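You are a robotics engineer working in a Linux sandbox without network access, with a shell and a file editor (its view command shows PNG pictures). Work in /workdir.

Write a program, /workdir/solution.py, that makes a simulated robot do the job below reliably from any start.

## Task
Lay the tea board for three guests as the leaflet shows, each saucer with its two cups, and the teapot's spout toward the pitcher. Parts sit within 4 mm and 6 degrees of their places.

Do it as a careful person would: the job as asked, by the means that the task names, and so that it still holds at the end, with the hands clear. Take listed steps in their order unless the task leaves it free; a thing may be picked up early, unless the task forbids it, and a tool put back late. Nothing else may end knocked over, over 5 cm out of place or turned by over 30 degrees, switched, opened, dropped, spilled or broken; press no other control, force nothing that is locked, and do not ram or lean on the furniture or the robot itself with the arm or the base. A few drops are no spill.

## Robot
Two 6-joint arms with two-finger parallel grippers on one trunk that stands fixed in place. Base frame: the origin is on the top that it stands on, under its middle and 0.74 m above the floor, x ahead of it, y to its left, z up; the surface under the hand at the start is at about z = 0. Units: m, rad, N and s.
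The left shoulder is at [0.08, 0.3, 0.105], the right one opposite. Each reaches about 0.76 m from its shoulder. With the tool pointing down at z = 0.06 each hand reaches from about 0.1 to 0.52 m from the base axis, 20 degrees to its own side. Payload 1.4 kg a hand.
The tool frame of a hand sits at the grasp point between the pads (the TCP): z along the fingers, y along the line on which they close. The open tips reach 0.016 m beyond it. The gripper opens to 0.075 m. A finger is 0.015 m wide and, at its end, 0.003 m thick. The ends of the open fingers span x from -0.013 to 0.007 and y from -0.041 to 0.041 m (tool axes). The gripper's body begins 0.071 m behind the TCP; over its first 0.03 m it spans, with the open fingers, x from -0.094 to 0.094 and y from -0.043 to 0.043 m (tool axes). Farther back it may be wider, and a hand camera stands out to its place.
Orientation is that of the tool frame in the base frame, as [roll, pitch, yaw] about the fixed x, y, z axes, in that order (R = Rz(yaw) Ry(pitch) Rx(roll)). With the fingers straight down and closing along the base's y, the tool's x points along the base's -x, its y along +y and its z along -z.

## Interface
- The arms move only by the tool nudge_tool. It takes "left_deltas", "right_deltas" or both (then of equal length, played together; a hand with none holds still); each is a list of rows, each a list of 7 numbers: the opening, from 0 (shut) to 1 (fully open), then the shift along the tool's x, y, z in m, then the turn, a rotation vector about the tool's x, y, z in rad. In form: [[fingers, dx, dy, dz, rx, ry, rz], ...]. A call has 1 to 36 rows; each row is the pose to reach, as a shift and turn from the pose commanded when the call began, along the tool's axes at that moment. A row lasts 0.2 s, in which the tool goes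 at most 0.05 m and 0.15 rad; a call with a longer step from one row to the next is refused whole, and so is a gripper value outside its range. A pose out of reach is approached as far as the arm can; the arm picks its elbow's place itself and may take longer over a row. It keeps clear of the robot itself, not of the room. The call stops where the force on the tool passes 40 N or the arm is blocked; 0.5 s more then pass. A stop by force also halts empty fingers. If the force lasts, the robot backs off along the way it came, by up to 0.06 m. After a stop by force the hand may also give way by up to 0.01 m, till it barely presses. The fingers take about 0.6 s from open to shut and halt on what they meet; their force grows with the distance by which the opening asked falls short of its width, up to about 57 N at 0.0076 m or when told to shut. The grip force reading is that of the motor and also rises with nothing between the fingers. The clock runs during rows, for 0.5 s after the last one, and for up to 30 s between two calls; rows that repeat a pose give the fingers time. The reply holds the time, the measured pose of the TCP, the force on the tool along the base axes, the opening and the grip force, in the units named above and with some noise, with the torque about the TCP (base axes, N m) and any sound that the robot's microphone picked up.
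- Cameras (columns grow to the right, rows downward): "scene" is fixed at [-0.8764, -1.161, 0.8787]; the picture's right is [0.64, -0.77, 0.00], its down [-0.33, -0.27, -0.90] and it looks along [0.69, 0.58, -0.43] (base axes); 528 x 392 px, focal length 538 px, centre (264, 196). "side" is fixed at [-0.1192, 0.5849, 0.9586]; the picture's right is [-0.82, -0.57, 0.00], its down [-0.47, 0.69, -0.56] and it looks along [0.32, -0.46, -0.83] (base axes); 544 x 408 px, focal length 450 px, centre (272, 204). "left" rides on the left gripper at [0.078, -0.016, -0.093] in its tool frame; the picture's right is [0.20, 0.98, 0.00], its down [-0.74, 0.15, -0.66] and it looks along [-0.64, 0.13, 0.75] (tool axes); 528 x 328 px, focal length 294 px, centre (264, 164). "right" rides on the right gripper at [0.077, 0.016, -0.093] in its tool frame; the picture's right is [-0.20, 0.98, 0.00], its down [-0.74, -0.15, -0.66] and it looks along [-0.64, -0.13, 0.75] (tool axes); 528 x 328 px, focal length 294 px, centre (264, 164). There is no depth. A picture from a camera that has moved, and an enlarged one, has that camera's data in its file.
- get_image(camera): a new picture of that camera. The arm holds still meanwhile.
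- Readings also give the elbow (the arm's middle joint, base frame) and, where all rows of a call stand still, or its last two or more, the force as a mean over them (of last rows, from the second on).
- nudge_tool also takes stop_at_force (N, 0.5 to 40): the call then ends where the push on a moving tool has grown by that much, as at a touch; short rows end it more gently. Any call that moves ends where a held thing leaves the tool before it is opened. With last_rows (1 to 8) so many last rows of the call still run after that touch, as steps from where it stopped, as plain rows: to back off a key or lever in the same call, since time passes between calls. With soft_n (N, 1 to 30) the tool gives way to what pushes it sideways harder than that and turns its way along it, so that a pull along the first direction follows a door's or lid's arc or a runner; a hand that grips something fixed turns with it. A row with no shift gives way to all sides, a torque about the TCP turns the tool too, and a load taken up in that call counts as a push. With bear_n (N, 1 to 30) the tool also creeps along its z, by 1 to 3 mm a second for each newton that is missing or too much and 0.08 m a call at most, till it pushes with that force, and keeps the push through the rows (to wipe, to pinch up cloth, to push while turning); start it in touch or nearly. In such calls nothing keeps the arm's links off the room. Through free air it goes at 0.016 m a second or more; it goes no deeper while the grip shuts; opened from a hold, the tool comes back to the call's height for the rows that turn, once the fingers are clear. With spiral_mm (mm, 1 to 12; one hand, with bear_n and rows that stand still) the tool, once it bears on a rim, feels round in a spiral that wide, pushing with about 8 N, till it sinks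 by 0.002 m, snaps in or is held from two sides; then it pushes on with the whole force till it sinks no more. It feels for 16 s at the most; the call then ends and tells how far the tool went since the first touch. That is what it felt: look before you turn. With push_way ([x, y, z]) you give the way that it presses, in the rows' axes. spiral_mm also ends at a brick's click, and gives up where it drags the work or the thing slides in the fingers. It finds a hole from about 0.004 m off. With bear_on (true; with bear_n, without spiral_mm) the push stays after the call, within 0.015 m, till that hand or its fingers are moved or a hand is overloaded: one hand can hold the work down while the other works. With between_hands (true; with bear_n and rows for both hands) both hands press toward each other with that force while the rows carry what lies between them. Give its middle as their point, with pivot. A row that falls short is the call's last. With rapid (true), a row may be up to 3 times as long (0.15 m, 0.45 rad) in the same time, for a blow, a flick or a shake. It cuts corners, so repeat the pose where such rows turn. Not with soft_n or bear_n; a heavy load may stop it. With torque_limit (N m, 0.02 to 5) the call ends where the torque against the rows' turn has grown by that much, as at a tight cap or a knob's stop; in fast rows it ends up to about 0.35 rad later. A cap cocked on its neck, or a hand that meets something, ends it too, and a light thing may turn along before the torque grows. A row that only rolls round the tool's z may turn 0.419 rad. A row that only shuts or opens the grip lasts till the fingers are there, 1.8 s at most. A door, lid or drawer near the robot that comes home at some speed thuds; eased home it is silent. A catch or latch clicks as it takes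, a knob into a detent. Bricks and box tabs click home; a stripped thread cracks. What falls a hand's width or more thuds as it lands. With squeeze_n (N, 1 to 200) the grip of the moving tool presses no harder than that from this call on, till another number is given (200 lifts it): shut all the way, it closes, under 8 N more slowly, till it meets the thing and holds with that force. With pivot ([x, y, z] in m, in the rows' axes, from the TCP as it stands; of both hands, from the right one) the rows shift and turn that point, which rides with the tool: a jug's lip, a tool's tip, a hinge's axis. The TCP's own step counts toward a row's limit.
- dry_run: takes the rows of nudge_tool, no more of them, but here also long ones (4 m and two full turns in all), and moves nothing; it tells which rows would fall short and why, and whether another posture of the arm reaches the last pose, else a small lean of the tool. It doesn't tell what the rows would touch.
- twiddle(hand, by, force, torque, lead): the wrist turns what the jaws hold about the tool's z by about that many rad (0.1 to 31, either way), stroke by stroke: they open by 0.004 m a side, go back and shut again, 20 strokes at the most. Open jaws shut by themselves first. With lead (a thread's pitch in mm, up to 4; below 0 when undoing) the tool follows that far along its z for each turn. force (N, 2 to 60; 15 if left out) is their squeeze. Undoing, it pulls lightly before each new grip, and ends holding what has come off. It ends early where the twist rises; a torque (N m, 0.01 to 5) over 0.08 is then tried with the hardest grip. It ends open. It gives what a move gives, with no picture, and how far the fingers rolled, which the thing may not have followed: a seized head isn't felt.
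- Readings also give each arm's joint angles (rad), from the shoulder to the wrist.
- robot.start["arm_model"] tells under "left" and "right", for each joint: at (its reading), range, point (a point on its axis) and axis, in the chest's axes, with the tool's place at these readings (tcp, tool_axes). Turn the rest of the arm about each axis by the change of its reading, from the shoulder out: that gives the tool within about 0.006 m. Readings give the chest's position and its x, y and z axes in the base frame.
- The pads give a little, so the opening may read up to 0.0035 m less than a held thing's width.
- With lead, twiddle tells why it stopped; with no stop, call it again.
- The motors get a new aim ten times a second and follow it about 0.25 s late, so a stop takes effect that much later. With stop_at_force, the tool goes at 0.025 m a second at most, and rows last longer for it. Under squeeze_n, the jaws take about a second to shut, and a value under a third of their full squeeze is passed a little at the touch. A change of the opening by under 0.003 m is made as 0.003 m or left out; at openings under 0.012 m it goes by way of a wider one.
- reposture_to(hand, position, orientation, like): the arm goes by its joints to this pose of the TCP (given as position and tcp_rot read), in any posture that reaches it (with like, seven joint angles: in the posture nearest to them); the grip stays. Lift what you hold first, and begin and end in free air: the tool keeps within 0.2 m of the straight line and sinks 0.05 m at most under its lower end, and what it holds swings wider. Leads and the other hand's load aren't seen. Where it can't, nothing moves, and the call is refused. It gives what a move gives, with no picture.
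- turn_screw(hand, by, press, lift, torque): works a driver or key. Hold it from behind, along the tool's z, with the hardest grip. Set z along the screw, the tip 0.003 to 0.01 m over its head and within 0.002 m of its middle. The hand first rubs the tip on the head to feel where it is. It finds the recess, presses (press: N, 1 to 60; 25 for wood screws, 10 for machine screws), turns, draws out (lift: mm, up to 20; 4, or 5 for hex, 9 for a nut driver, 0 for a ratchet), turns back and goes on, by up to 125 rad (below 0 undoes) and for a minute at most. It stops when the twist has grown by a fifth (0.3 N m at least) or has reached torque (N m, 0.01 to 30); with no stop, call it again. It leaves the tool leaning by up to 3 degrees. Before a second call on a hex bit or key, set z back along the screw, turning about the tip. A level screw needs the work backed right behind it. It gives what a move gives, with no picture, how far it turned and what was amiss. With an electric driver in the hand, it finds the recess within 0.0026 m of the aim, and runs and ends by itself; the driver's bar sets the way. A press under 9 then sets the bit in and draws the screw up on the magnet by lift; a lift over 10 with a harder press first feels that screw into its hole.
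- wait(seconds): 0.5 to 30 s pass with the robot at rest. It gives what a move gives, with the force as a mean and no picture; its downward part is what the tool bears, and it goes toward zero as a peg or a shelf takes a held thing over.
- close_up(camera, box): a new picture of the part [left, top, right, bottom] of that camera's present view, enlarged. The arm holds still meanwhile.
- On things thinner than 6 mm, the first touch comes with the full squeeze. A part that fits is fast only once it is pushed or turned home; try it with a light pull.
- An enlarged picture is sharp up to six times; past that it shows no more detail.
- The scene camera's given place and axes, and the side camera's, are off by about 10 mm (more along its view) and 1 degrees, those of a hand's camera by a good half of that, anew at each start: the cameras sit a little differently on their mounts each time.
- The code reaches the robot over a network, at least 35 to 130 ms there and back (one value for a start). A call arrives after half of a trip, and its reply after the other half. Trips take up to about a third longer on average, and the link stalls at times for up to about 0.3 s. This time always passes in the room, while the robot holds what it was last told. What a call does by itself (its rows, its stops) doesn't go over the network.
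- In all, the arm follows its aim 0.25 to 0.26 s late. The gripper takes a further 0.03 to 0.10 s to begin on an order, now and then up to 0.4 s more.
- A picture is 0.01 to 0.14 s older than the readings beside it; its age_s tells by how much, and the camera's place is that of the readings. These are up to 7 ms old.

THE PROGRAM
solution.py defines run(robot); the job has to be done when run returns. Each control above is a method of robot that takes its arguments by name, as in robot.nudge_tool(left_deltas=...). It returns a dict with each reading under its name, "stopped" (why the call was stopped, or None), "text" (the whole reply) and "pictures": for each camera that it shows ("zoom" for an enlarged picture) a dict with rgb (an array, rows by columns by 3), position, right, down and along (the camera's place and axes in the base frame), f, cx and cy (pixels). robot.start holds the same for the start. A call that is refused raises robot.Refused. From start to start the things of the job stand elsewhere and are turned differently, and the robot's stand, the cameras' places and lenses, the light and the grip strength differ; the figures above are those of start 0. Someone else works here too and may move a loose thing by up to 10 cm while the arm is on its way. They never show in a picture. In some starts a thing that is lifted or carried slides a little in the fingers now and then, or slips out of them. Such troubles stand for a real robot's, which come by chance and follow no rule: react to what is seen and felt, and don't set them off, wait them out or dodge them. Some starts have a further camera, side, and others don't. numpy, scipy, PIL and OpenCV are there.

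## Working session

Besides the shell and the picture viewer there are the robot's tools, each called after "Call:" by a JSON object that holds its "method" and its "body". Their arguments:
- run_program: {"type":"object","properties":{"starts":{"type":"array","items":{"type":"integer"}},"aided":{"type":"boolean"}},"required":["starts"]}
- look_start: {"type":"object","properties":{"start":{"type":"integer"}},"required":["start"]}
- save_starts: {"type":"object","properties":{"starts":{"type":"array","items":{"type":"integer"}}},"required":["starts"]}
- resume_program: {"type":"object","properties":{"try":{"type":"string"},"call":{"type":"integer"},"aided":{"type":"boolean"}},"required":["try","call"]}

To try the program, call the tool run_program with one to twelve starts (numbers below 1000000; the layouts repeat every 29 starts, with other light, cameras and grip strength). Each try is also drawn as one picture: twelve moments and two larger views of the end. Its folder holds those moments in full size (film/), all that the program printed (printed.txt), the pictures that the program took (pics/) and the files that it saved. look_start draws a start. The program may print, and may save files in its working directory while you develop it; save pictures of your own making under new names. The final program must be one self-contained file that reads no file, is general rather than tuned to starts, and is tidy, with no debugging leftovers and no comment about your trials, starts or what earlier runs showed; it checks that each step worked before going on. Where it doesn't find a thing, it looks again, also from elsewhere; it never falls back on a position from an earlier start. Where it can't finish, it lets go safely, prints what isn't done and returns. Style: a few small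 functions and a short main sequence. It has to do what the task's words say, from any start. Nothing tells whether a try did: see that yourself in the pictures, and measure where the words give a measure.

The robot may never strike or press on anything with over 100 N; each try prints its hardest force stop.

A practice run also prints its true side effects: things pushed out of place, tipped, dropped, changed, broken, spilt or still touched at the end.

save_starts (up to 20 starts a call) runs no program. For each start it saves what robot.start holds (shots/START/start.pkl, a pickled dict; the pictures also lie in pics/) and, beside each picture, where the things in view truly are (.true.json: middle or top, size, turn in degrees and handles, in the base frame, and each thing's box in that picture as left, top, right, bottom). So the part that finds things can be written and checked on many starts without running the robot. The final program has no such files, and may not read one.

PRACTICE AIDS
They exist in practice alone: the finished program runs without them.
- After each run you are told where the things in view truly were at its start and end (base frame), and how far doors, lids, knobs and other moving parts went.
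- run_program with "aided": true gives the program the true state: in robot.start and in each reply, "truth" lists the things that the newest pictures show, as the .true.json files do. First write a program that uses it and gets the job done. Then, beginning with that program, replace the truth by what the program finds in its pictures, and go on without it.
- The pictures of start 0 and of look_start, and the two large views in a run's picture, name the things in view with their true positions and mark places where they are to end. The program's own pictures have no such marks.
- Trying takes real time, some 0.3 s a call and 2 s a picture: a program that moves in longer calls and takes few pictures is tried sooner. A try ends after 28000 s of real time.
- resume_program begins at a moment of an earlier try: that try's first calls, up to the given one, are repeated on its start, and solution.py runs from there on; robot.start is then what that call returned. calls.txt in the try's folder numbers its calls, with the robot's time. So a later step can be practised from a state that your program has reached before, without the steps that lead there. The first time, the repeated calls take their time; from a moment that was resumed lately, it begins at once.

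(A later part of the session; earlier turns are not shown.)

```bash
cd /workdir/dev; cat src/p6*.py
```

```text
# ---------------------------------------------------------------- the things

@dataclass
class Kind:
    """How a part is held and seated (mm), and what looks alike in it."""
    width: float = 0      # between the fingers
    depth: float = 0      # how far it sinks into its seat
    holds: tuple = ()     # where the fingertips take it as it rests, best first: (along its length, height)
    lean: float = 0       # by how many degrees the fingers may be out of level as they take it
    sides: int = 24       # from how many sides it can be taken
    ways: int = 1         # in how many turns it looks and fits alike; 0 for any
    faces: int = 1        # how many turns can be mistaken for one another
    drop: float = 0       # how far above its seat it is let go
    stick: float = 0      # for what rests lying: how far its middle is from its foot
    hollows: tuple = ()   # where fingertips can drag it: (along its length, height)

    @cached_property
    def rest(self):
        """Its pose when it rests on the table at the origin."""
        return shift(z=6 * MM) @ spin(Y_AXIS, -np.pi / 2) @ shift(z=-self.stick * MM) if self.stick else np.eye(4)

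    @cached_property
    def turns(self):
        """The turns that can be mistaken for one another, along its own axes."""
        return inv(self.rest) @ spin(Z_AXIS, np.linspace(0, 2 * np.pi, self.faces, endpoint=False)) @ self.rest

    @property
    def open_gap(self):
        return min((self.width + (11 if self.stick else 16)) * MM, FULL_GAP)

    @property
    def free_gap(self):
        return min((self.width + (24 if self.stick else 14)) * MM, FULL_GAP)

    def grips(self, leans=(0,)):
        """The hand's poses on it and their drawbacks. Those in one column hold it alike."""
        tilt, turn = np.arange(-45, 71, 5) * DEG, np.linspace(0, 2 * np.pi, self.sides, endpoint=False)[:, None]
        slide, tips = np.transpose(self.holds)[..., None, None] * MM
        lean = np.reshape(leans, (-1, 1, 1, 1, 1)) * self.lean * DEG
        height = np.maximum(tips, 1.2 * MM + (self.open_gap / 2 + 3 * MM) * np.abs(np.sin(lean)))
        height = height + 6.7 * MM * np.cos(tilt) + 6 * MM * np.abs(np.sin(tilt))
        grips = flat(slide, 0, height, turn) @ spin(X_AXIS, lean) @ spin(Y_AXIS, np.pi - tilt) @ inv(PINCH)
        alike = spin(Z_AXIS, np.linspace(0, 2 * np.pi, self.ways or 1, endpoint=False)[:, None, None, None])
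        grips = alike @ inv(self.rest) @ grips
        drawback = 10 * np.abs(slide - slide[0]) + 0.6 * (tips > tips[0]) + 4 * np.abs(lean)
        rows = len(leans) * (self.ways or self.sides)
        return grips.reshape(rows, -1, 4, 4), np.broadcast_to(drawback, grips.shape[:-2]).reshape(rows, -1)

    def presses(self):
        """The poses of a shut hand whose tips are just over the floor of a hollow."""
        turn, lean, tilt = np.mgrid[0:360:15, -30:31:15, -30:61:10].reshape(3, -1, 1) * DEG
        x, floor = np.reshape(self.hollows, (-1, 2)).T * MM
        height = floor + 1 * MM + 5.5 * MM * np.abs(np.sin(tilt)) + 2.6 * MM * np.abs(np.sin(lean))
        presses = flat(x, 0, height, turn) @ spin(X_AXIS, lean) @ spin(Y_AXIS, np.pi - tilt) @ inv(TIP)
        return (inv(self.rest) @ presses).reshape(-1, 4, 4)


FULL_GAP = 0.075
PINCH, TIP = shift(z=9 * MM), shift(0.6 * MM, 0, 15.7 * MM)
KINDS = {
    "board": Kind(faces=2),
    "pan": Kind(58, 17, ((0, 21), (25, 21)), lean=6, sides=2, ways=2, hollows=((0, 3.4),)),
    "grate": Kind(58, 6, ((0, 7.5), (25, 7.5)), lean=5, sides=2, ways=2, hollows=((0, 13),)),
    "teapot": Kind(52, 4.5, ((0, 51), (0, 54)), faces=6),
    "infuser": Kind(52, 38, ((0, 39), (0, 41)), ways=0),
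    "lid": Kind(14, 7, ((0, 20), (0, 24)), ways=0),
    "pitcher": Kind(57, 5, ((0, 52), (0, 59)), faces=10),
    "strainer": Kind(58, 7, ((0, 9), (0, 13)), ways=0, hollows=((0, 3.3),)),
    "block": Kind(30, 11, ((0, 35), (16, 35), (0, 43)), lean=14, sides=2, ways=2),
    "scoop": Kind(12, 40, ((24, 2.5), (7, 2.5), (33, 2.5)), lean=16, sides=2, faces=2, drop=22, stick=69, hollows=((0, 12),)),
    "brush": Kind(12, 40, ((3, 2.5), (-14, 2.5)), lean=16, sides=2, ways=4, faces=2, drop=22, stick=48, hollows=((0, 12),)),
    "saucer": Kind(50, 4.5, ((0, 6.5), (-22, 6.5), (22, 6.5)), lean=5, sides=2, faces=2,
                   hollows=((22, 9.2), (-27, 9.2))),
    "aroma cup": Kind(31, 5, ((0, 37), (0, 44)), lean=10, ways=0),
    "tasting cup": Kind(46, 5, ((0, 20), (0, 24)), ways=0, hollows=((0, 7),)),
}
IN_FINGERS = np.array([1.2 * MM, 0.5 * MM, 1.2 * MM, 1.2 * DEG, 2.5 * DEG, 1.2 * DEG])
ON_TABLE = np.array([1.2 * MM, 1.2 * MM, 0, 0, 0, 2.5 * DEG])
ON_SEAT = spread(1 * MM, 1.2 * DEG)
IN_SEAT = np.array([0.4 * MM, 0.4 * MM, 0.2 * MM, 0.2 * DEG, 0.2 * DEG, 1 * DEG])


class Thing(Frame):
    """A part with its pose, and the seat on another part where it belongs."""

    def __init__(self, filter, name, colour, support=None, seat=None):
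        super().__init__(filter, np.eye(4), np.zeros(6))
        self.name, self.colour, self.support, self.seat = name, colour, support, seat
        model = next(key for key in SHAPES if name.endswith(key))
        self.shape, self.tinted, self.kind = SHAPES[model], TINTED.get(model, SHAPES[model]), KINDS[model]
        self.known, self.placed, self.held, self.seen_at = False, False, False, None

    @property
    def target(self):
        return self.support.pose @ self.seat

    @property
    def middle(self):
        return moved(self.pose, self.shape.middle[None])[0]

    @property
    def way_up(self):
        """How far it has to rise to be clear of what it stands on or in."""
        return 0.015 + (self.parent is not None) * self.kind.depth * MM

    def is_seated(self, allowance=1.0):
        miss = np.abs(step_of(inv(self.target) @ self.pose))
        lifted = miss[2] + miss[3:5] @ self.shape.foot[::-1]
        errors = np.hypot(*miss[:2]), lifted, np.hypot(*miss[3:5]), miss[5] * (self.kind.ways > 0)
        return self.known and self.parent is self.support and (errors < allowance * spread(2.8 * MM, 3.5 * DEG)[1:5]).all()

    def play(self):
        """The covariance of a small chance shift, as far as what bears it lets it go."""
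        if self.held:
            return about(inv(self.local) @ PINCH, IN_FINGERS)
        if self.parent:
            return about(np.eye(4), IN_SEAT if self.placed else ON_SEAT)
        return about(inv(self.kind.rest), ON_TABLE * np.r_[[1] * 5, self.kind.ways > 0])

    def turn(self, turn):
        """Takes it to be turned another way."""
        self.local = self.local @ turn
        self.filter.replace(self.span, adjoint(inv(turn)) @ np.eye(len(self.filter.cov))[self.span])

    def hold(self, hand, level, grip):
        """Fixes it to a hand that has taken it near the grip `level`, which is like `grip`, and has squared it."""
        miss = step_of(inv(self.pose @ level @ PINCH) @ hand.pose @ PINCH) * [1, 0, 1, 0, 1, 0]
        self.parent, self.local = hand, PINCH @ inv(grip @ PINCH @ pose_of(miss))
        self.held, self.placed = True, False
        self.filter.reset(self.span, self.play())

    def release(self, support):
        """Leaves it on its support, or else on the table."""
        self.held = False
        if support:
            self.bed()
        else:
            self.rest_at(self.pose, ON_TABLE)

    def rest_at(self, pose, sigma):
        """Takes it to rest on the table, near a pose."""
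        spot = pose @ inv(self.kind.rest)
        self.parent, self.local = None, flat(*spot[:2, 3], 0, heading(spot)) @ self.kind.rest
        sigma = sigma * np.r_[[1] * 5, self.kind.ways > 0] + spread(0.2 * MM, 0.002)
        self.filter.reset(self.span, about(inv(self.kind.rest), sigma))

    def bed(self):
        """Takes it to lie in its seat; a round seat leaves it its turn."""
        turn = heading(inv(self.target) @ self.pose) * (self.kind.sides > 2)
        self.parent, self.local = self.support, self.seat @ spin(Z_AXIS, turn)
        self.filter.reset(self.span, about(np.eye(4), 1.6 * IN_SEAT))

    def lose(self):
        self.seen_at = self.local = self.pose
        self.parent, self.known, self.placed, self.held = None, False, False, False


def table_setting(filter):
    """The board and its parts, in the leaflet's order."""
    things = {"board": Thing(filter, "board", RED)}

    def add(name, colour, support, x=0.0, y=0.0, z=0.0, yaw=0.0):
        things[name] = Thing(filter, name, colour, things[support], flat(x * MM, y * MM, z * MM, yaw * DEG))

    add("pan", GREY, "board", 42, 25, 8, -90)
    add("grate", YELLOW, "pan", z=23.7)
    add("teapot", RED, "grate", z=13)
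    add("infuser", GREY, "teapot", z=22.8)
    add("lid", RED, "infuser", z=41)
    add("pitcher", YELLOW, "board", 42, -118, 20, 90)
    add("strainer", RED, "pitcher", z=58.8)
    add("block", RED, "board", 42, 140, 14)
    add("scoop", YELLOW, "block", 18, z=10, yaw=180)
    add("brush", YELLOW, "block", -18, z=10)
    guests = (("green", GREEN, 113), ("white", GREY, 0), ("blue", BLUE, -113))
    for guest, colour, y in guests:
        add(f"{guest} saucer", colour, "board", -60, y, 20.5, -90)
    for cup, x in (("aroma cup", -27), ("tasting cup", 22)):
        for guest, colour, _ in guests:
            add(f"{guest} {cup}", colour, f"{guest} saucer", x, z=9.2)
    return things


# ---------------------------------------------------------------- seeing

CELL = 5 * MM
GROUND = np.mgrid[-0.2:0.9:CELL, -1:1:CELL, 0:1].T[0]
ANYWHERE = np.array([0.1, 0.1, 0, 0, 0, 1.0])
GUESSED = np.array([7 * MM, 7 * MM, 0, 0, 0, 0.2])
ASTRAY = np.diag(spread(2.5 * MM, 0.5 * DEG) ** 2)


def footprint(shape, pose, cell, size):
    """The shape from above, in a square picture centred on the origin."""
    mask = np.zeros((size, size), np.uint8)
    for lump in shape.lumps:
        corners = np.round((moved(pose, lump)[:, :2] / cell + size // 2) * 16).astype(np.int32)
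        cv2.fillConvexPoly(mask, cv2.convexHull(corners), 1, shift=4)
    return mask


def from_above(view, image, level, beyond):
    """A picture of the view's size, laid onto the ground's grid at a height."""
    points = moved(inv(view.arm.camera.pose), GROUND + [0, 0, level])
    at = np.where(view.contains(points)[..., None], view.pixels(points), -9).astype(np.float32)
    return cv2.remap(image.astype(np.float32), at, None, cv2.INTER_LINEAR, borderValue=beyond)


class World:
    """What is known of the things, and how pictures add to it."""

    def __init__(self):
        self.filter = Filter()
        self.things = table_setting(self.filter)
        self.fixtures = [(FOOT, shift(0.06, y)) for y in (-0.3, 0.3)] + [(POLE, np.eye(4))]

    def known(self, but=None):
        return [thing for thing in self.things.values() if thing.known and thing is not but]

    def solids(self, but=None):
        return self.fixtures + [(thing.shape, thing.pose) for thing in self.known(but)]

    def near(self, point, also):
        """The things worth a look from a point, the largest first."""
        ranges = {thing: np.linalg.norm(thing.middle - point) - thing.shape.radius for thing in self.known()}
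        near = [thing for thing in sorted(ranges, key=ranges.get)[:7] if ranges[thing] < 0.2]
        return sorted((thing for thing in ranges if thing in near or thing in also), key=lambda t: -t.shape.radius)

    def top_of(self, thing):
        """The thing itself if nothing stands on it, else what has to come off first."""
        return next((self.top_of(other) for other in self.known() if other.parent is thing), thing)

    def screens(self, view, thing):
        """Whatever else may hide the thing, in the camera's frame."""
        back, hand = inv(view.arm.camera.pose), inv(view.arm.camera.local)
        others = [(shape, back @ pose) for shape, pose in self.solids(but=thing)]
        others = [(s, T) for s, T in others if view.contains(moved(T, s.skin)).any()]
        fingers = [(shape, hand @ shift(y=side * view.gap / 2)) for side, shape in FINGER_SCREENS.items()]
        return others + fingers + [(PALM, hand)]

    def expected(self, view, thing):
        """The thing's pose in the camera's frame, and that pose's covariance."""
        view.arm.assume(view.q)
        rows = thing.motion_from(view.arm.camera)
        pose = inv(view.arm.camera.pose) @ thing.pose
        return pose, rows @ self.filter.cov @ rows.T + fit_doubt(view, thing.shape, pose)

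    def accept(self, view, frame, shape, fit):
        """Corrects all estimates by a fit that began at the frame's expected pose."""
        camera = view.arm.camera
        soften = np.linalg.inv(np.eye(6) + fit.info @ fit_doubt(view, shape, inv(camera.pose) @ frame.pose))
        self.filter.update(frame.motion_from(camera), soften @ fit.info, soften @ fit.pull)

    def colour_match(self, view, thing, pose, screens):
        """How much of the thing's outline at pose has its colour, and how much of that patch spills over."""
        depth = np.linalg.norm(moved(pose, thing.shape.middle[None]))
        nearer = [(s, T) for s, T in screens if np.linalg.norm(moved(T, s.middle[None])) + s.radius / 2 < depth
                  or s is PALM or s in FINGER_SCREENS.values()]
        outline, own = view.silhouette([(thing.tinted, pose)]), view.colours == thing.colour
        inside = outline & ~view.silhouette(nearer)
        blobs = cv2.connectedComponents((own & (inside | ~view.silhouette(screens))).astype(np.uint8))[1]
        spill = np.sum(np.isin(blobs, blobs[inside & own]) & ~outline)
        return np.sum(inside & own) / (inside.sum() + 1), spill / (inside.sum() + spill + 1)

    def measure(self, view, thing):
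        """Fits the thing's edges near where it is expected; None if the view shows too little of it."""
        pose, prior = self.expected(view, thing)
        if not view.contains(moved(pose, thing.shape.skin)).any():
            return None
        screens = self.screens(view, thing)
        fit = fit_edges(view, thing.shape, pose, 2 * prior, screens)
        if fit:
            fit.fill, fit.spill = self.colour_match(view, thing, pose @ pose_of(fit.step), screens)
            fit.surprise = fit.step @ np.linalg.solve(prior, fit.step)
        return fit

    def suppose(self, view, thing, turn, shifts):
        """Allows that the thing is turned another way, or that it and the hand are off by some chance shifts."""
        thing.turn(turn)
        thing.loosen(thing.play() * shifts ** 2)
        view.arm.hand.loosen(ASTRAY * (shifts > 0 and not thing.held))

    def track(self, view, thing, anew=False):
        """Refines the thing's pose; anew, also which way it faces. True if it is seen, False if it is missed."""
        first = self.measure(view, thing)
        if first is None:
            return None
        same, *others = thing.kind.turns
        trials = [(same, 2.5), (same, 6)] if first.count > 60 and (anew or first.hits < 0.8 or first.surprise > 15) else []
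        options = [(first, same, 0)]
        for trial in trials + [(turn, 5) for turn in others if anew]:
            cov, local = self.filter.cov.copy(), thing.local
            self.suppose(view, thing, *trial)
            fit = self.measure(view, thing)
            self.filter.cov, thing.local = cov, local
            options += [(fit, *trial)] if fit and fit.hits > 0.6 else []
        merits, turned, shifts = np.transpose([
            (fit.hits * min(1, 1.3 * fit.count / first.count) - max(fit.surprise - 12, 0) / 200, turn is not same, shifts)
            for fit, turn, shifts in options])
        if merits.max() < merits[turned == 0].max() + 0.03:
            merits -= turned + 0.032 * np.sqrt(shifts)
        fit, *trial = options[merits.argmax()]
        note("track", view, thing, fit, first, trial)
        if fit.hits < 0.5 or fit.surprise > 40:
            return False if first.count > 60 else None
        self.suppose(view, thing, *trial)
        self.accept(view, thing, thing.shape, fit)
        return True

    def guesses(self, view, thing):
        """Spots where a patch of the thing's colour and outline lies on bare table: (score, pose in the room)."""
        view.arm.assume(view.q)
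        own, bare = view.colours == thing.colour, view.colours == TABLE
        evidence = np.dstack([1.0 * own - bare, 2.0 * bare - 1])
        evidence[view.silhouette(self.screens(view, thing))] = 0, 0.6
        level = moved(thing.kind.rest, thing.shape.skin)[:, 2].max() * 0.6
        ground = from_above(view, evidence, level, (0, 0.3))
        _, blobs, sizes, _ = cv2.connectedComponentsWithStats((ground[..., 0] > 0).astype(np.uint8))
        too_long = np.hypot(*sizes.T[2:4]) * CELL > 2.6 * thing.shape.radius + 0.06
        ground[too_long[blobs] & (blobs > 0), 0] = 0
        left, top, width, height = cv2.boundingRect((ground[..., 0] > 0.9).astype(np.uint8))
        if not width:
            return []
        size = int(thing.shape.radius / CELL) + 5
        box = np.s_[max(top - size, 0):top + height + size, max(left - size, 0):left + width + size]
        yaws, scores = np.arange(0, np.pi, np.pi / 16) if thing.kind.ways else [0.0], []
        for yaw in yaws:
            inside = footprint(thing.tinted, spin(Z_AXIS, yaw) @ thing.kind.rest, CELL, 2 * size + 1)
            ring = cv2.dilate(inside, np.ones((7, 7))) - cv2.dilate(inside, np.ones((3, 3)))
            fill, clear = (cv2.filter2D(ground[box][..., k], -1, mask / mask.sum(), borderType=cv2.BORDER_CONSTANT)
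                           for k, mask in enumerate((inside, ring)))
            scores.append((fill > 0.1) * (fill + clear))
        best, turn = np.max(scores, 0), np.argmax(scores, 0)
        peaks = (best > 0.7) & (best == cv2.dilate(best, np.ones((size, size))))
        return [(best[i, j], flat(*GROUND[box][i, j], yaws[turn[i, j]]) @ thing.kind.rest) for i, j in np.argwhere(peaks)]

    def try_pose(self, view, thing, pose):
        """Fits the thing afresh near a pose, in each turn that looks like it: (merit, pose in the room)."""
        best = (0.0, pose)
        for turn in thing.kind.turns:
            thing.rest_at(pose @ turn, GUESSED)
            seen, prior = self.expected(view, thing)
            fit = fit_edges(view, thing.shape, seen, prior, self.screens(view, thing))
            if fit:
                seen = seen @ pose_of(fit.step)
                shown = fit.count / (len(view.edges(thing.shape, seen, [])[0]) + 1)
                shown *= view.contains(moved(seen, thing.shape.skin)).mean()
                merit = fit.hits * min(1, 0.6 + 0.5 * shown)
                best = max(best, (merit, thing.local @ pose_of(fit.step)), key=lambda pair: pair[0])
        return best

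    def candidates(self, thing, views):
        """The likeliest places of the thing: (merit, thing, view, pose in that camera's frame)."""
        guesses = []
        for _, pose, view in sorted(((*g, v) for v in views for g in self.guesses(v, thing)), key=lambda g: -g[0]):
            if len(guesses) < 6 and sum(np.linalg.norm((pose - other)[:3, 3]) < 0.04 for other, _ in guesses) < 2:
                guesses.append((pose, view))
        for pose, view in guesses:
            merit, pose = self.try_pose(view, thing, pose)
            if merit > 0.45:
                thing.rest_at(pose, GUESSED / 3)
                fits = [fit for fit in (self.measure(other, thing) for other in views) if fit]
                merits = [fit.hits - 0.5 * (1 - fit.fill) - 1.3 * fit.spill for fit in fits]
                merit = np.average([0, *merits], weights=[10] + [fit.count for fit in fits])
                note("try", view, thing, merit, fits, thing.local)
                yield merit, thing, view, self.expected(view, thing)[0]

    def find(self, things, views, least=0.25):
        """Looks for the things anywhere in the views; a spot goes to the one that fits it best."""
        found = [candidate for thing in things for candidate in self.candidates(thing, views)]
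        for merit, thing, view, seen in sorted(found, key=lambda candidate: -candidate[0]):
            view.arm.assume(view.q)
            pose = view.arm.camera.pose @ seen
            middle = moved(pose, thing.shape.middle[None])
            taken = any(np.linalg.norm(middle - other.middle) < 0.03 for other in self.known())
            note("find", view, thing, merit, thing.known, taken, pose)
            if merit > least and not thing.known and not taken:
                self.settle(view, thing, pose)
                for other in views:
                    if other is not view:
                        self.track(other, thing)

    def find_on_seat(self, view, thing):
        """Looks whether a lost thing is on its seat or near it."""
        thing.parent, thing.local = thing.support, thing.seat
        self.filter.reset(thing.span, thing.play() * 9)
        fit = self.measure(view, thing)
        thing.known = bool(fit and fit.hits > 0.7 and fit.fill > 0.3 and self.track(view, thing, anew=True))

    def settle(self, view, thing, pose):
        """Takes a pose that was fitted in the view as that of a thing at rest on the table."""
        thing.rest_at(pose, ANYWHERE)
        thing.known = True
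        seen = inv(view.arm.camera.pose) @ pose
        fit = fit_edges(view, thing.shape, seen, np.diag(spread(0.3 * MM, 0.005) ** 2), self.screens(view, thing))
        if fit:
            fit.pull += fit.info @ step_of(inv(thing.local) @ pose)
            self.accept(view, thing, thing.shape, fit)

    def find_leaflet(self, views):
        """Adds the leaflet as an obstacle, by the line behind the board where its white foot meets the table."""
        white = 0
        for view in views:
            view.arm.assume(view.q)
            paper = 1.0 * np.isin(view.colours, (GREY, BLUE)) - (view.colours == TABLE)
            white += from_above(view, paper * ~view.silhouette(self.screens(view, None)), 0, 0)
        board = self.things["board"].pose
        x, y, _ = np.moveaxis(moved(inv(board), GROUND), -1, 0)
        behind = (np.abs(x - 0.25) < 0.15) & (np.abs(y) < 0.2)
        yaws, scores = heading(board) + np.arange(-12, 13) * DEG, []
        for yaw in yaws:
            x, y, _ = np.moveaxis(moved(spin(Z_AXIS, -yaw), np.mgrid[-50:51, -50:51, 0:1].T[0] * CELL), -1, 0)
            line = (np.abs(x) < 0.012) * (np.abs(y) < 0.24) * np.where((x > 0) & (np.abs(y) < 0.21), 1.0, -1.0)
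            scores.append(cv2.filter2D(np.clip(white, -1, 1), -1, line) * behind)
        turn, i, j = np.unravel_index(np.argmax(scores), np.shape(scores))
        note("leaflet", np.max(scores))
        self.fixtures.append((LEAFLET, flat(*GROUND[i, j], yaws[turn])))

    def check_fingers(self, view):
        """Locates the camera on its hand by the fingers that it sees."""
        view.arm.assume(view.q)
        for side, finger in view.arm.fingers.items():
            finger.local = shift(y=side * view.gap / 2)
            finger.doubt_anew()
            pose, rows = inv(view.arm.camera.local) @ finger.local, finger.motion_from(view.arm.camera)
            prior = rows @ self.filter.cov @ rows.T + fit_doubt(view, FINGERS[side], pose)
            fit = fit_edges(view, FINGERS[side], pose, prior, [(PALM, inv(view.arm.camera.local))])
            note("finger", view, side, fit)
            if fit and fit.hits > 0.5:
                self.accept(view, finger, FINGERS[side], fit)


def fit_doubt(view, shape, pose):
    """The covariance that is left in a perfect fit, by flaws of the model and of the picture."""
    sight = shape.middle - inv(pose)[:3, 3]
    distance = np.linalg.norm(sight)
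    blur = 0.15 * MM + 0.25 * distance / view.focal
    cov = np.diag(spread(blur, 1.5 * blur / shape.radius) ** 2)
    cov[:3, :3] += np.outer(sight, sight) * (blur / shape.radius) ** 2
    centre = adjoint(shift(*shape.middle))
    return centre @ cov @ centre.T
```

```bash
cd /workdir/dev; cat src/p7*.py src/p8*.py
```

```text
# ---------------------------------------------------------------- the arms

ROW = np.array([0.04, 0.13])
SQUEEZE = 20
HELD_UP = 2.3 * MM
CIRCLE = np.array([(np.cos(t), np.sin(t), np.sin(2 * t)) for t in np.arange(9) * np.pi / 4] + [(0, 0, 0)])


def length(step):
    """A step's length in rows at full speed."""
    return np.max(np.linalg.norm(step.reshape(2, 3), axis=1) / ROW)


def standoff(hand, share=1.0):
    """Where the open hand waits and looks before it comes to a pose, and where it goes from there."""
    return shift(z=0.02 * share) @ hand @ shift(0.015 * share, 0, -0.04 * share)


def eased(rows):
    """The shares of a way that is gone in about so many rows, with half steps at both ends."""
    count = int(np.ceil(rows))
    return np.r_[(np.arange(count) + 0.5) / count, 1] if rows > 0.15 else np.ones(1)


class Arm:
    """One arm: what is known of its errors, and how it moves."""

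    def __init__(self, robot, filter, side):
        self.robot, self.side, self.sign = robot, side, 1 if side == "left" else -1
        self.base = shift(0.06, 0.3 * self.sign)
        self.foot = Frame(filter, self.base, spread(7 * MM, 0.5 * DEG))
        self.chain = Chain(filter, self.foot)
        self.hand = Frame(filter, np.eye(4), spread(0.5 * MM, 0.15 * DEG), self.chain)
        self.read(robot.start)
        picture = robot.start["pictures"][side]
        axes = Rotation.from_matrix(np.transpose([picture["right"], picture["down"], picture["along"]]))
        mount = inv(self.reading) @ frame(picture["position"], axes.as_matrix())
        self.camera = Frame(filter, mount, spread(4 * MM, 0.5 * DEG), self.hand)
        self.fingers = {side: Frame(filter, np.eye(4), spread(0.3 * MM, 0.003), self.hand) for side in FINGERS}
        self.opening, self.load, self.table_hue, self.tried = 0.0, None, None, []

    def read(self, reply):
        axes = Rotation.from_euler("xyz", reply[self.side + "_tcp_rot"]).as_matrix()
        self.reading = frame(reply[self.side + "_position"], axes)
        self.q = inverse(inv(self.base) @ self.reading)
        self.gap = reply[self.side + "_finger_gap"]
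        self.assume(self.q)

    def assume(self, q):
        """Moves the model to a posture. The hand's unexplained error fades with the distance."""
        if q is not self.chain.q:
            keep, hand = 0.9 * np.exp(-np.linalg.norm(q - self.chain.q) / 0.6), self.hand
            hand.filter.replace(hand.span, keep * np.eye(len(hand.filter.cov))[hand.span])
            hand.filter.cov[hand.span, hand.span] += (1 - keep ** 2) * np.diag(hand.sigma ** 2)
            hand.local = pose_of(keep * step_of(hand.local))
            self.chain.set(q)

    @property
    def pose(self):
        self.assume(self.q)
        return self.hand.pose

    def joints(self, hands):
        """The readings at which the hand truly has these poses."""
        q = inverse(inv(self.foot.pose) @ hands @ inv(self.hand.local))
        return q - self.chain.slack(q - self.chain.slack(q))

    def links(self, q):
        """Where the links and the hand truly are at these readings."""
        return self.foot.pose @ forward(q + self.chain.slack(q))

    def body(self, gap):
        """Points all over the hand, in its frame."""
        fingers = [cloud + [0, side * gap / 2, 0] for side, cloud in FINGER_BODIES.items()]
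        return np.vstack([*fingers, HAND_BODY, moved(self.camera.local, CAMERA_BODY)])

    def cloud(self, q, body):
        """Points all over the forearm and the hand's body in the room, at these readings."""
        links = self.links(q)
        return np.concatenate([moved(links[..., 2, :, :], FOREARM_BODY), moved(links[..., 6, :, :], body)], -2)

    def look(self):
        return View(self, self.robot.get_image(camera=self.side)["pictures"][self.side])

    def play(self, steps, **options):
        """Plays steps from where the hand is."""
        lead = np.linspace(0, steps[0], int(length(steps[0])) + 2)[1:-1]
        rows = [[self.opening, *step] for step in (*lead, *steps)]
        try:
            reply = self.robot.nudge_tool(**{self.side + "_deltas": rows}, **options)
        except self.robot.Refused as refusal:
            raise Failed(f"a move was refused: {refusal}")
        self.read(reply)
        note("play", self, steps, options, reply)
        if self.load and (self.gap < (self.load.kind.width - 8) * MM or "left the tool" in str(reply["stopped"])):
            self.load.lose()
            self.load = None
            raise Failed("it slipped out of the fingers")
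        return reply["stopped"]

    def follow(self, *postures):
        """Goes from posture to posture by the joints."""
        poses = []
        for start, end in zip((self.q, *postures), postures):
            way = self.base @ forward(np.linspace(start, end, 400))[:, 6]
            rows = np.cumsum([length(step_of(step)) for step in inv(way[:-1]) @ way[1:]])
            poses += list(way[1:][np.searchsorted(rows, rows[-1] * eased(rows[-1]))])
        for k in range(0, len(poses), 30):
            if self.play([step_of(inv(self.reading) @ pose) for pose in poses[k:k + 30]]):
                raise Failed("the arm was stopped on its way")

    def glide(self, hand, pace=0.5, **options):
        """Goes straight to a pose. True if nothing stopped it."""
        step = step_of(inv(self.pose) @ hand)
        return not self.play(eased(length(step) / pace)[:, None] * step, **options)

    def miss(self, hand, point):
        """How far a point of the hand is from where a pose would have it, along the room's axes."""
        back = shift(*-(hand @ point)[:3, 3])
        return step_of(back @ self.pose @ inv(back @ hand))

    def creep(self, hand, point, tolerances, tries):
        """Corrects the pose until a point of the hand is where it should be."""
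        for _ in range(tries):
            if np.linalg.norm(self.miss(hand, point) / tolerances) > 1:
                self.glide(hand)

    def lower(self, hand, point, wriggle=False):
        """Goes down to a pose, in growing circles while it is held up. True if a point of the hand gets there."""
        self.glide(hand, 0.2)
        aim, pivot = hand, shift(*(hand @ point)[:3, 3])
        for radius in (2.2 * MM, 3.5 * MM, 5 * MM)[:2 + wriggle]:
            miss = self.miss(hand, point)
            if miss[2] > HELD_UP or wriggle:
                x, y, turn = CIRCLE.T * radius
                centre = shift(*-miss[:2] / 2, -MM * (miss[2] > HELD_UP))
                circle = shift(x, y) @ centre @ pivot @ spin(Z_AXIS, turn / 0.12) @ inv(pivot) @ aim
                self.play([step_of(step) for step in inv(aim) @ circle])
                note("circle", self, radius, miss, self.miss(hand, point))
                aim, wriggle = circle[-1], False
        arrived = self.miss(hand, point)[2] < HELD_UP
        if np.linalg.norm(self.miss(aim, point)[:3]) > HELD_UP:
            self.play([step_of(inv(aim) @ shift(z=1 * MM) @ self.pose)])
        return arrived

    def withdraw(self):
        self.glide(standoff(self.pose))

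    def grip(self, gap):
        self.opening = min(gap / FULL_GAP, 1.0)
        self.play(np.zeros((2, 6)), squeeze_n=SQUEEZE)


# ---------------------------------------------------------------- planning

SCAN = ([[(turn + 22) * DEG, 0, 0, 1.4, -0.7, -1.57] for turn in (85, 46, 7, -32, -70)]
        + [[(turn - 22) * DEG, 0, 0, 1.4, 0.7, 1.57] for turn in (-45, -9, 27, 63, 99)])
PARK = SCAN[-1]
ROBOT_ZONES = np.array([(0.06, 0.3, 0.08, 0.17), (0.06, -0.3, 0.08, 0.17), (0, 0, 0.1, 0.135)])


class Relief:
    """The obstacles' heights over the table, widened by each of several margins."""
    CELL, CORNER, SIZE = 2.5 * MM, np.array([-0.4, -1.1]), np.array([560, 880])
    MARGINS = np.array([0.3, 1, 2, 3, 4, 6, 8])

    def __init__(self, solids):
        layers = []
        for cloud in (moved(pose, cloud) for shape, pose in solids for cloud in shape.clouds):
            cells = np.round((cloud[:, :2] - self.CORNER) / self.CELL * 16).astype(np.int32)
            levels = np.linspace(cloud[:, 2].min(), cloud[:, 2].max(), int(np.ptp(cloud[:, 2]) / (3 * MM)) + 2)
            layers += [(top, cv2.convexHull(cells[cloud[:, 2] >= level])) for level, top in zip(levels, levels[1:])]
        self.heights = np.zeros(self.SIZE[::-1], np.float32)
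        for top, outline in sorted(layers, key=lambda layer: layer[0]):
            cv2.fillConvexPoly(self.heights, outline, top, shift=4)
        discs = (np.hypot(*np.mgrid[-8:9, -8:9]) <= r + 0.3 for r in self.MARGINS)
        self.widened = np.dstack([cv2.dilate(self.heights, disc.astype(np.uint8)) for disc in discs])

    def cells(self, points):
        cells = np.clip(((points[..., :2] - self.CORNER) / self.CELL + 0.5).astype(int), 0, self.SIZE - 1)
        return cells[..., 1], cells[..., 0]

    def room(self, clouds, below, arm=None):
        """How far each cloud of points is to the side of whatever comes within `below` of its height."""
        clear = (clouds[..., 2:] - below > self.widened[self.cells(clouds)]).all(-2)
        if arm:
            parked = shift(0.06, -0.3 * arm.sign) @ spin(Z_AXIS, -arm.sign * PARK[0])
            clear &= PARKED_ARM.distance(moved(inv(parked), clouds[..., ::7, :])).min(-1)[..., None] > self.MARGINS * self.CELL
        return (clear * self.MARGINS).max(-1) * self.CELL


def ways_out(arm, posture):
    """Postures above a posture, and above and nearer to the arm's foot."""
    hand = arm.links(posture)[6]
    inward = arm.base[:2, 3] - hand[:2, 3]
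    inward -= unit(inward) * min(np.linalg.norm(inward), 0.3)
    up = np.maximum(np.arange(0.1, 0.33, 0.04) - hand[2, 3], 0.02)
    hands = [shift(*share * inward, up) @ hand for share in (0, 0.25, 1)] + [standoff(hand)[None]]
    folded = [[posture[0], -0.2, -0.2, 1.4, 0, posture[5]]]
    return np.clip(np.vstack([arm.joints(np.vstack(hands)), folded]), LIMITS[0] + 0.03, LIMITS[1] - 0.03)


def plan_route(world, arm, goal):
    """Postures that lead the arm and its load over everything to the goal posture."""
    relief, body = Relief(world.solids(but=arm.load)), arm.body(max(arm.gap, arm.opening * FULL_GAP))
    if arm.load:
        body = np.vstack([body, moved(arm.load.local, arm.load.shape.skin)])
    postures = np.vstack([arm.q, goal, ways_out(arm, arm.q), ways_out(arm, goal)])
    hands = arm.links(postures)[:, 6, :3, 3]
    lengths = 0.15 + np.abs(postures - postures[:, None]).max(-1) + 2 * np.linalg.norm(hands - hands[:, None], axis=-1)

    @cache
    def is_clear(i, j, margin):
        """Whether a leg keeps a margin from everything, and stays high; less so near the route's ends."""
        q = np.linspace(postures[i], postures[j], int(np.abs(postures[i] - postures[j]).max() / 0.04) + 4)
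        cloud, away = arm.cloud(q, body), arm.links(q)[:, 6, :3, 3] - hands[:2, None]
        margins = np.minimum(0.3 * np.linalg.norm(away, axis=-1).min(0), margin)
        floor = np.minimum(2 * np.linalg.norm(away[..., :2], axis=-1).min(0), 0.065 + margin) - 3 * MM
        roomy = relief.room(cloud, margins[:, None, None], arm) >= margins - 2 * MM
        return (roomy & (cloud[..., 2].min(1) > floor)).all()

    for margin in (0.02, 0.012, 0.006):
        open_legs = lengths.copy()
        while (onward := dijkstra(open_legs, indices=1, return_predecessors=True)[1])[0] >= 0:
            route = [0]
            while route[-1] != 1 and is_clear(*sorted((route[-1], onward[route[-1]])), margin):
                route.append(onward[route[-1]])
            i, j = route[-1], onward[route[-1]]
            if i == 1:
                note("route", arm, route, margin)
                return postures[route[1:]]
            open_legs[i, j] = open_legs[j, i] = np.inf
    raise Failed("there is no clear way")


def lookouts(world, arms, point, distance=0.3):
    """Postures that have a point in the middle of a camera's picture, from different sides: (arm, posture)."""
    relief, options = Relief(world.solids()), []
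    turns, tilts = np.arange(0, 360, 20)[:, None] * DEG, np.arange(-20, 51, 10) * DEG
    for arm in arms:
        aims = shift(*point) @ spin(Z_AXIS, turns) @ spin(Y_AXIS, np.pi - tilts)
        postures = arm.joints(aims @ shift(*-(arm.camera.local @ shift(z=distance))[:3, 3]))
        for i, j in np.argwhere(leeway(postures) > 0.05):
            if relief.room(arm.cloud(postures[i, j], arm.body(FULL_GAP)), 0.03, arm) > 0.019:
                options.append((tilts[j] + 0.02 / leeway(postures[i, j]), turns[i, 0], arm, postures[i, j]))
    chosen = []
    for _, turn, arm, posture in sorted(options, key=lambda option: option[0]):
        if all(np.cos(turn - other) < 0.7 for other, *_ in chosen):
            chosen.append((turn, arm, posture))
    return [option[1:] for option in chosen]


def effort(arm, hands, gap, lift, relief, most=2000, below=0.5 * MM):
    """How awkward each of the hand's poses is, with its ways in and out; infinite where it can't be had."""
    ways = np.stack([hands, standoff(hands, 0.4), standoff(hands), shift(z=lift) @ hands]).reshape(4, -1, 4, 4)
    near = np.flatnonzero(leeway(arm.joints(ways[0])) > 0.005)
    postures = arm.joints(ways[:, near])
    slack = leeway(postures).min(0)
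    tilt, across = np.arccos(-ways[0, near, 2, 2].clip(-1, 1)), np.maximum(-arm.sign * postures[0, :, 0] - 0.8, 0)
    palms = moved(ways[:, near], np.array([[0, 0, -0.09]]))
    cramp = np.max(ROBOT_ZONES[:, 3] - np.linalg.norm(palms - ROBOT_ZONES[:, :3], axis=-1), (0, 2), initial=0)
    strain = 0.02 / np.maximum(slack, 1e-9) + 0.4 * tilt ** 2 + across + 100 * cramp
    for tried in arm.tried:
        strain += 0.8 * np.exp(-np.sum(((ways[0, near] - tried) / [0.6, 0.6, 0.6, 0.04]) ** 2, (1, 2)))
    cost, body = np.full(ways.shape[1], np.inf), arm.body(gap)
    for k in np.argsort(strain)[:min(most, np.sum(slack > 0.005))]:
        room = relief.room(arm.cloud(postures[:3, k], body), below, arm).min()
        cost[near[k]] = strain[k] + 2.5 * MM / room if room else np.inf
    return cost.reshape(hands.shape[:-2])


@dataclass
class Move:
    """An arm takes a thing at `pick` and sets it down, held at `grip`, on its seat or else at `spot`."""
    cost: float
    arm: Arm
    pick: np.ndarray
    level: np.ndarray
    grip: np.ndarray
    spot: np.ndarray = None


def best_move(arm, picks, first, grips, last, spot=None):
    """The easiest move, from the efforts of the grips at both of its ends."""
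    costs = first.min(0) + last.min(0)
    k = costs.argmin()
    i, j = first[:, k].argmin(), last[:, k].argmin()
    return Move(costs[k], arm, picks[i, k], grips[i % len(grips), k], grips[j, k], spot)


def room_at(thing, poses, relief):
    """How far the thing would be from everything else at each of these poses."""
    return relief.room(moved(poses, thinned(thing.shape.skin, 12 * MM)) * [1, 1, 0], -0.1 * MM)


def free_spots(thing, relief):
    """Poses, in random order, in which the thing can be set down on bare table."""
    x, y, yaw = np.random.default_rng(0).uniform([0.12, -0.38, 0], [0.52, 0.38, 2 * np.pi], (3000, 3)).T
    spots = flat(x, y, 0, yaw) @ thing.kind.rest
    return spots[room_at(thing, spots, relief) > 0.014]


def nearest_spot(world, arm):
    """A spot on the table where an arm can easily set down what it holds."""
    thing, relief = arm.load, Relief(world.solids(but=arm.load))
    spots = free_spots(thing, relief)
    costs = effort(arm, shift(z=4 * MM) @ spots @ inv(thing.local), thing.kind.free_gap, 0.02, relief, most=300)
    if not np.isfinite(costs).any():
        raise Failed(f"there is no room for the {thing.name}")
    return spots[np.argmin(costs + 2 * np.linalg.norm(spots[:, :3, 3] - thing.middle, axis=1))]


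def plan_move(world, arms, thing, aside=False):
    """The move that takes the thing to its seat or, failing that, to a spot from where one does."""
    kind, others = thing.kind, world.solids(but=thing)
    relief, around = Relief(others), Relief(others + [(thing.shape, shift(z=2 * MM) @ thing.pose)])
    grips, _ = kind.grips()
    picks, drawbacks = kind.grips((0, -0.5, 0.5, -1, 1) if kind.lean else (0,))
    here = {arm: effort(arm, thing.pose @ picks, kind.open_gap, thing.way_up, around) + drawbacks for arm in arms}
    there = {arm: effort(arm, shift(z=kind.drop * MM) @ thing.target @ grips, kind.free_gap, 0.055, relief)
             for arm in arms}
    best = min((best_move(arm, picks, here[arm], grips, there[arm]) for arm in arms), key=lambda move: move.cost)
    best.cost = np.inf if aside else best.cost

    def leg(spot, ends):
        """The easiest move between a spot and the place where the grips have the efforts `ends`."""
        moves = []
        for arm in arms:
            some = np.argsort(ends[arm].min(0))[:min(12, np.isfinite(ends[arm].min(0)).sum())]
            costs = effort(arm, spot @ grips[:, some], kind.free_gap, 0.02, relief, most=6)
            if np.isfinite(costs).any():
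                moves.append(best_move(arm, picks[:, some], ends[arm][:, some], grips[:, some], costs, spot))
        return min(moves, key=lambda move: move.cost, default=None)

    least = sum(min(costs.min() for costs in ends.values()) for ends in (here, there)) + 1.6
    for spot in free_spots(thing, relief)[:400] if best.cost > least else []:
        second = leg(spot, there)
        first = second and second.cost + 1 < best.cost and leg(spot, here)
        if first and first.cost + second.cost + 0.6 < best.cost:
            best, first.cost = first, first.cost + second.cost + 0.6
        if best.cost < least + 0.3:
            break
    note("plan", thing, here, there, best)
    return best


def plan_drag(world, arms, thing):
    """How shut fingertips, pressed onto a thing, drag it to where it is easily taken: (arm, press, way)."""
    kind, relief = thing.kind, Relief(world.solids(but=thing))
    if thing.parent or not kind.hollows:
        raise Failed("no hand can take it to its place")
    presses, grips = kind.presses(), kind.grips()[0]
    presses = presses[thing.shape.distance(moved(presses, thinned(arms[0].body(0), 4 * MM))).min(-1) > 0]
    best, at_start = (np.inf,), {arm: effort(arm, thing.pose @ presses, 0, 0.02, relief) for arm in arms}
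    for turn, far in product(np.arange(0, 360, 20) * DEG, (0.03, 0.06, 0.09)):
        way = shift(*np.outer([np.cos(turn), np.sin(turn)], np.linspace(0, far, 5))) @ thing.pose
        room = room_at(thing, way, relief)
        if room.min() < min(room[0], 0.005) or room[-1] < 0.007 or way[-1, 0, 3] < 0.12:
            continue
        taking = min(effort(arm, way[-1] @ grips, kind.open_gap, 0.02, relief, most=60).min() for arm in arms)
        for arm in arms:
            some = np.argsort(at_start[arm])[:20]
            costs = np.max([at_start[arm][some], *effort(arm, way[[2, 4], None] @ presses[some], 0, 0.02, relief)], 0)
            option = costs.min() + taking + 3 * far, arm, presses[some[costs.argmin()]], way[-1] @ inv(way[0])
            best = min(best, option, key=lambda option: option[0])
    note("drag", thing, best)
    if best[0] == np.inf:
        raise Failed("no hand can take it or drag it")
    return best[1:]
```

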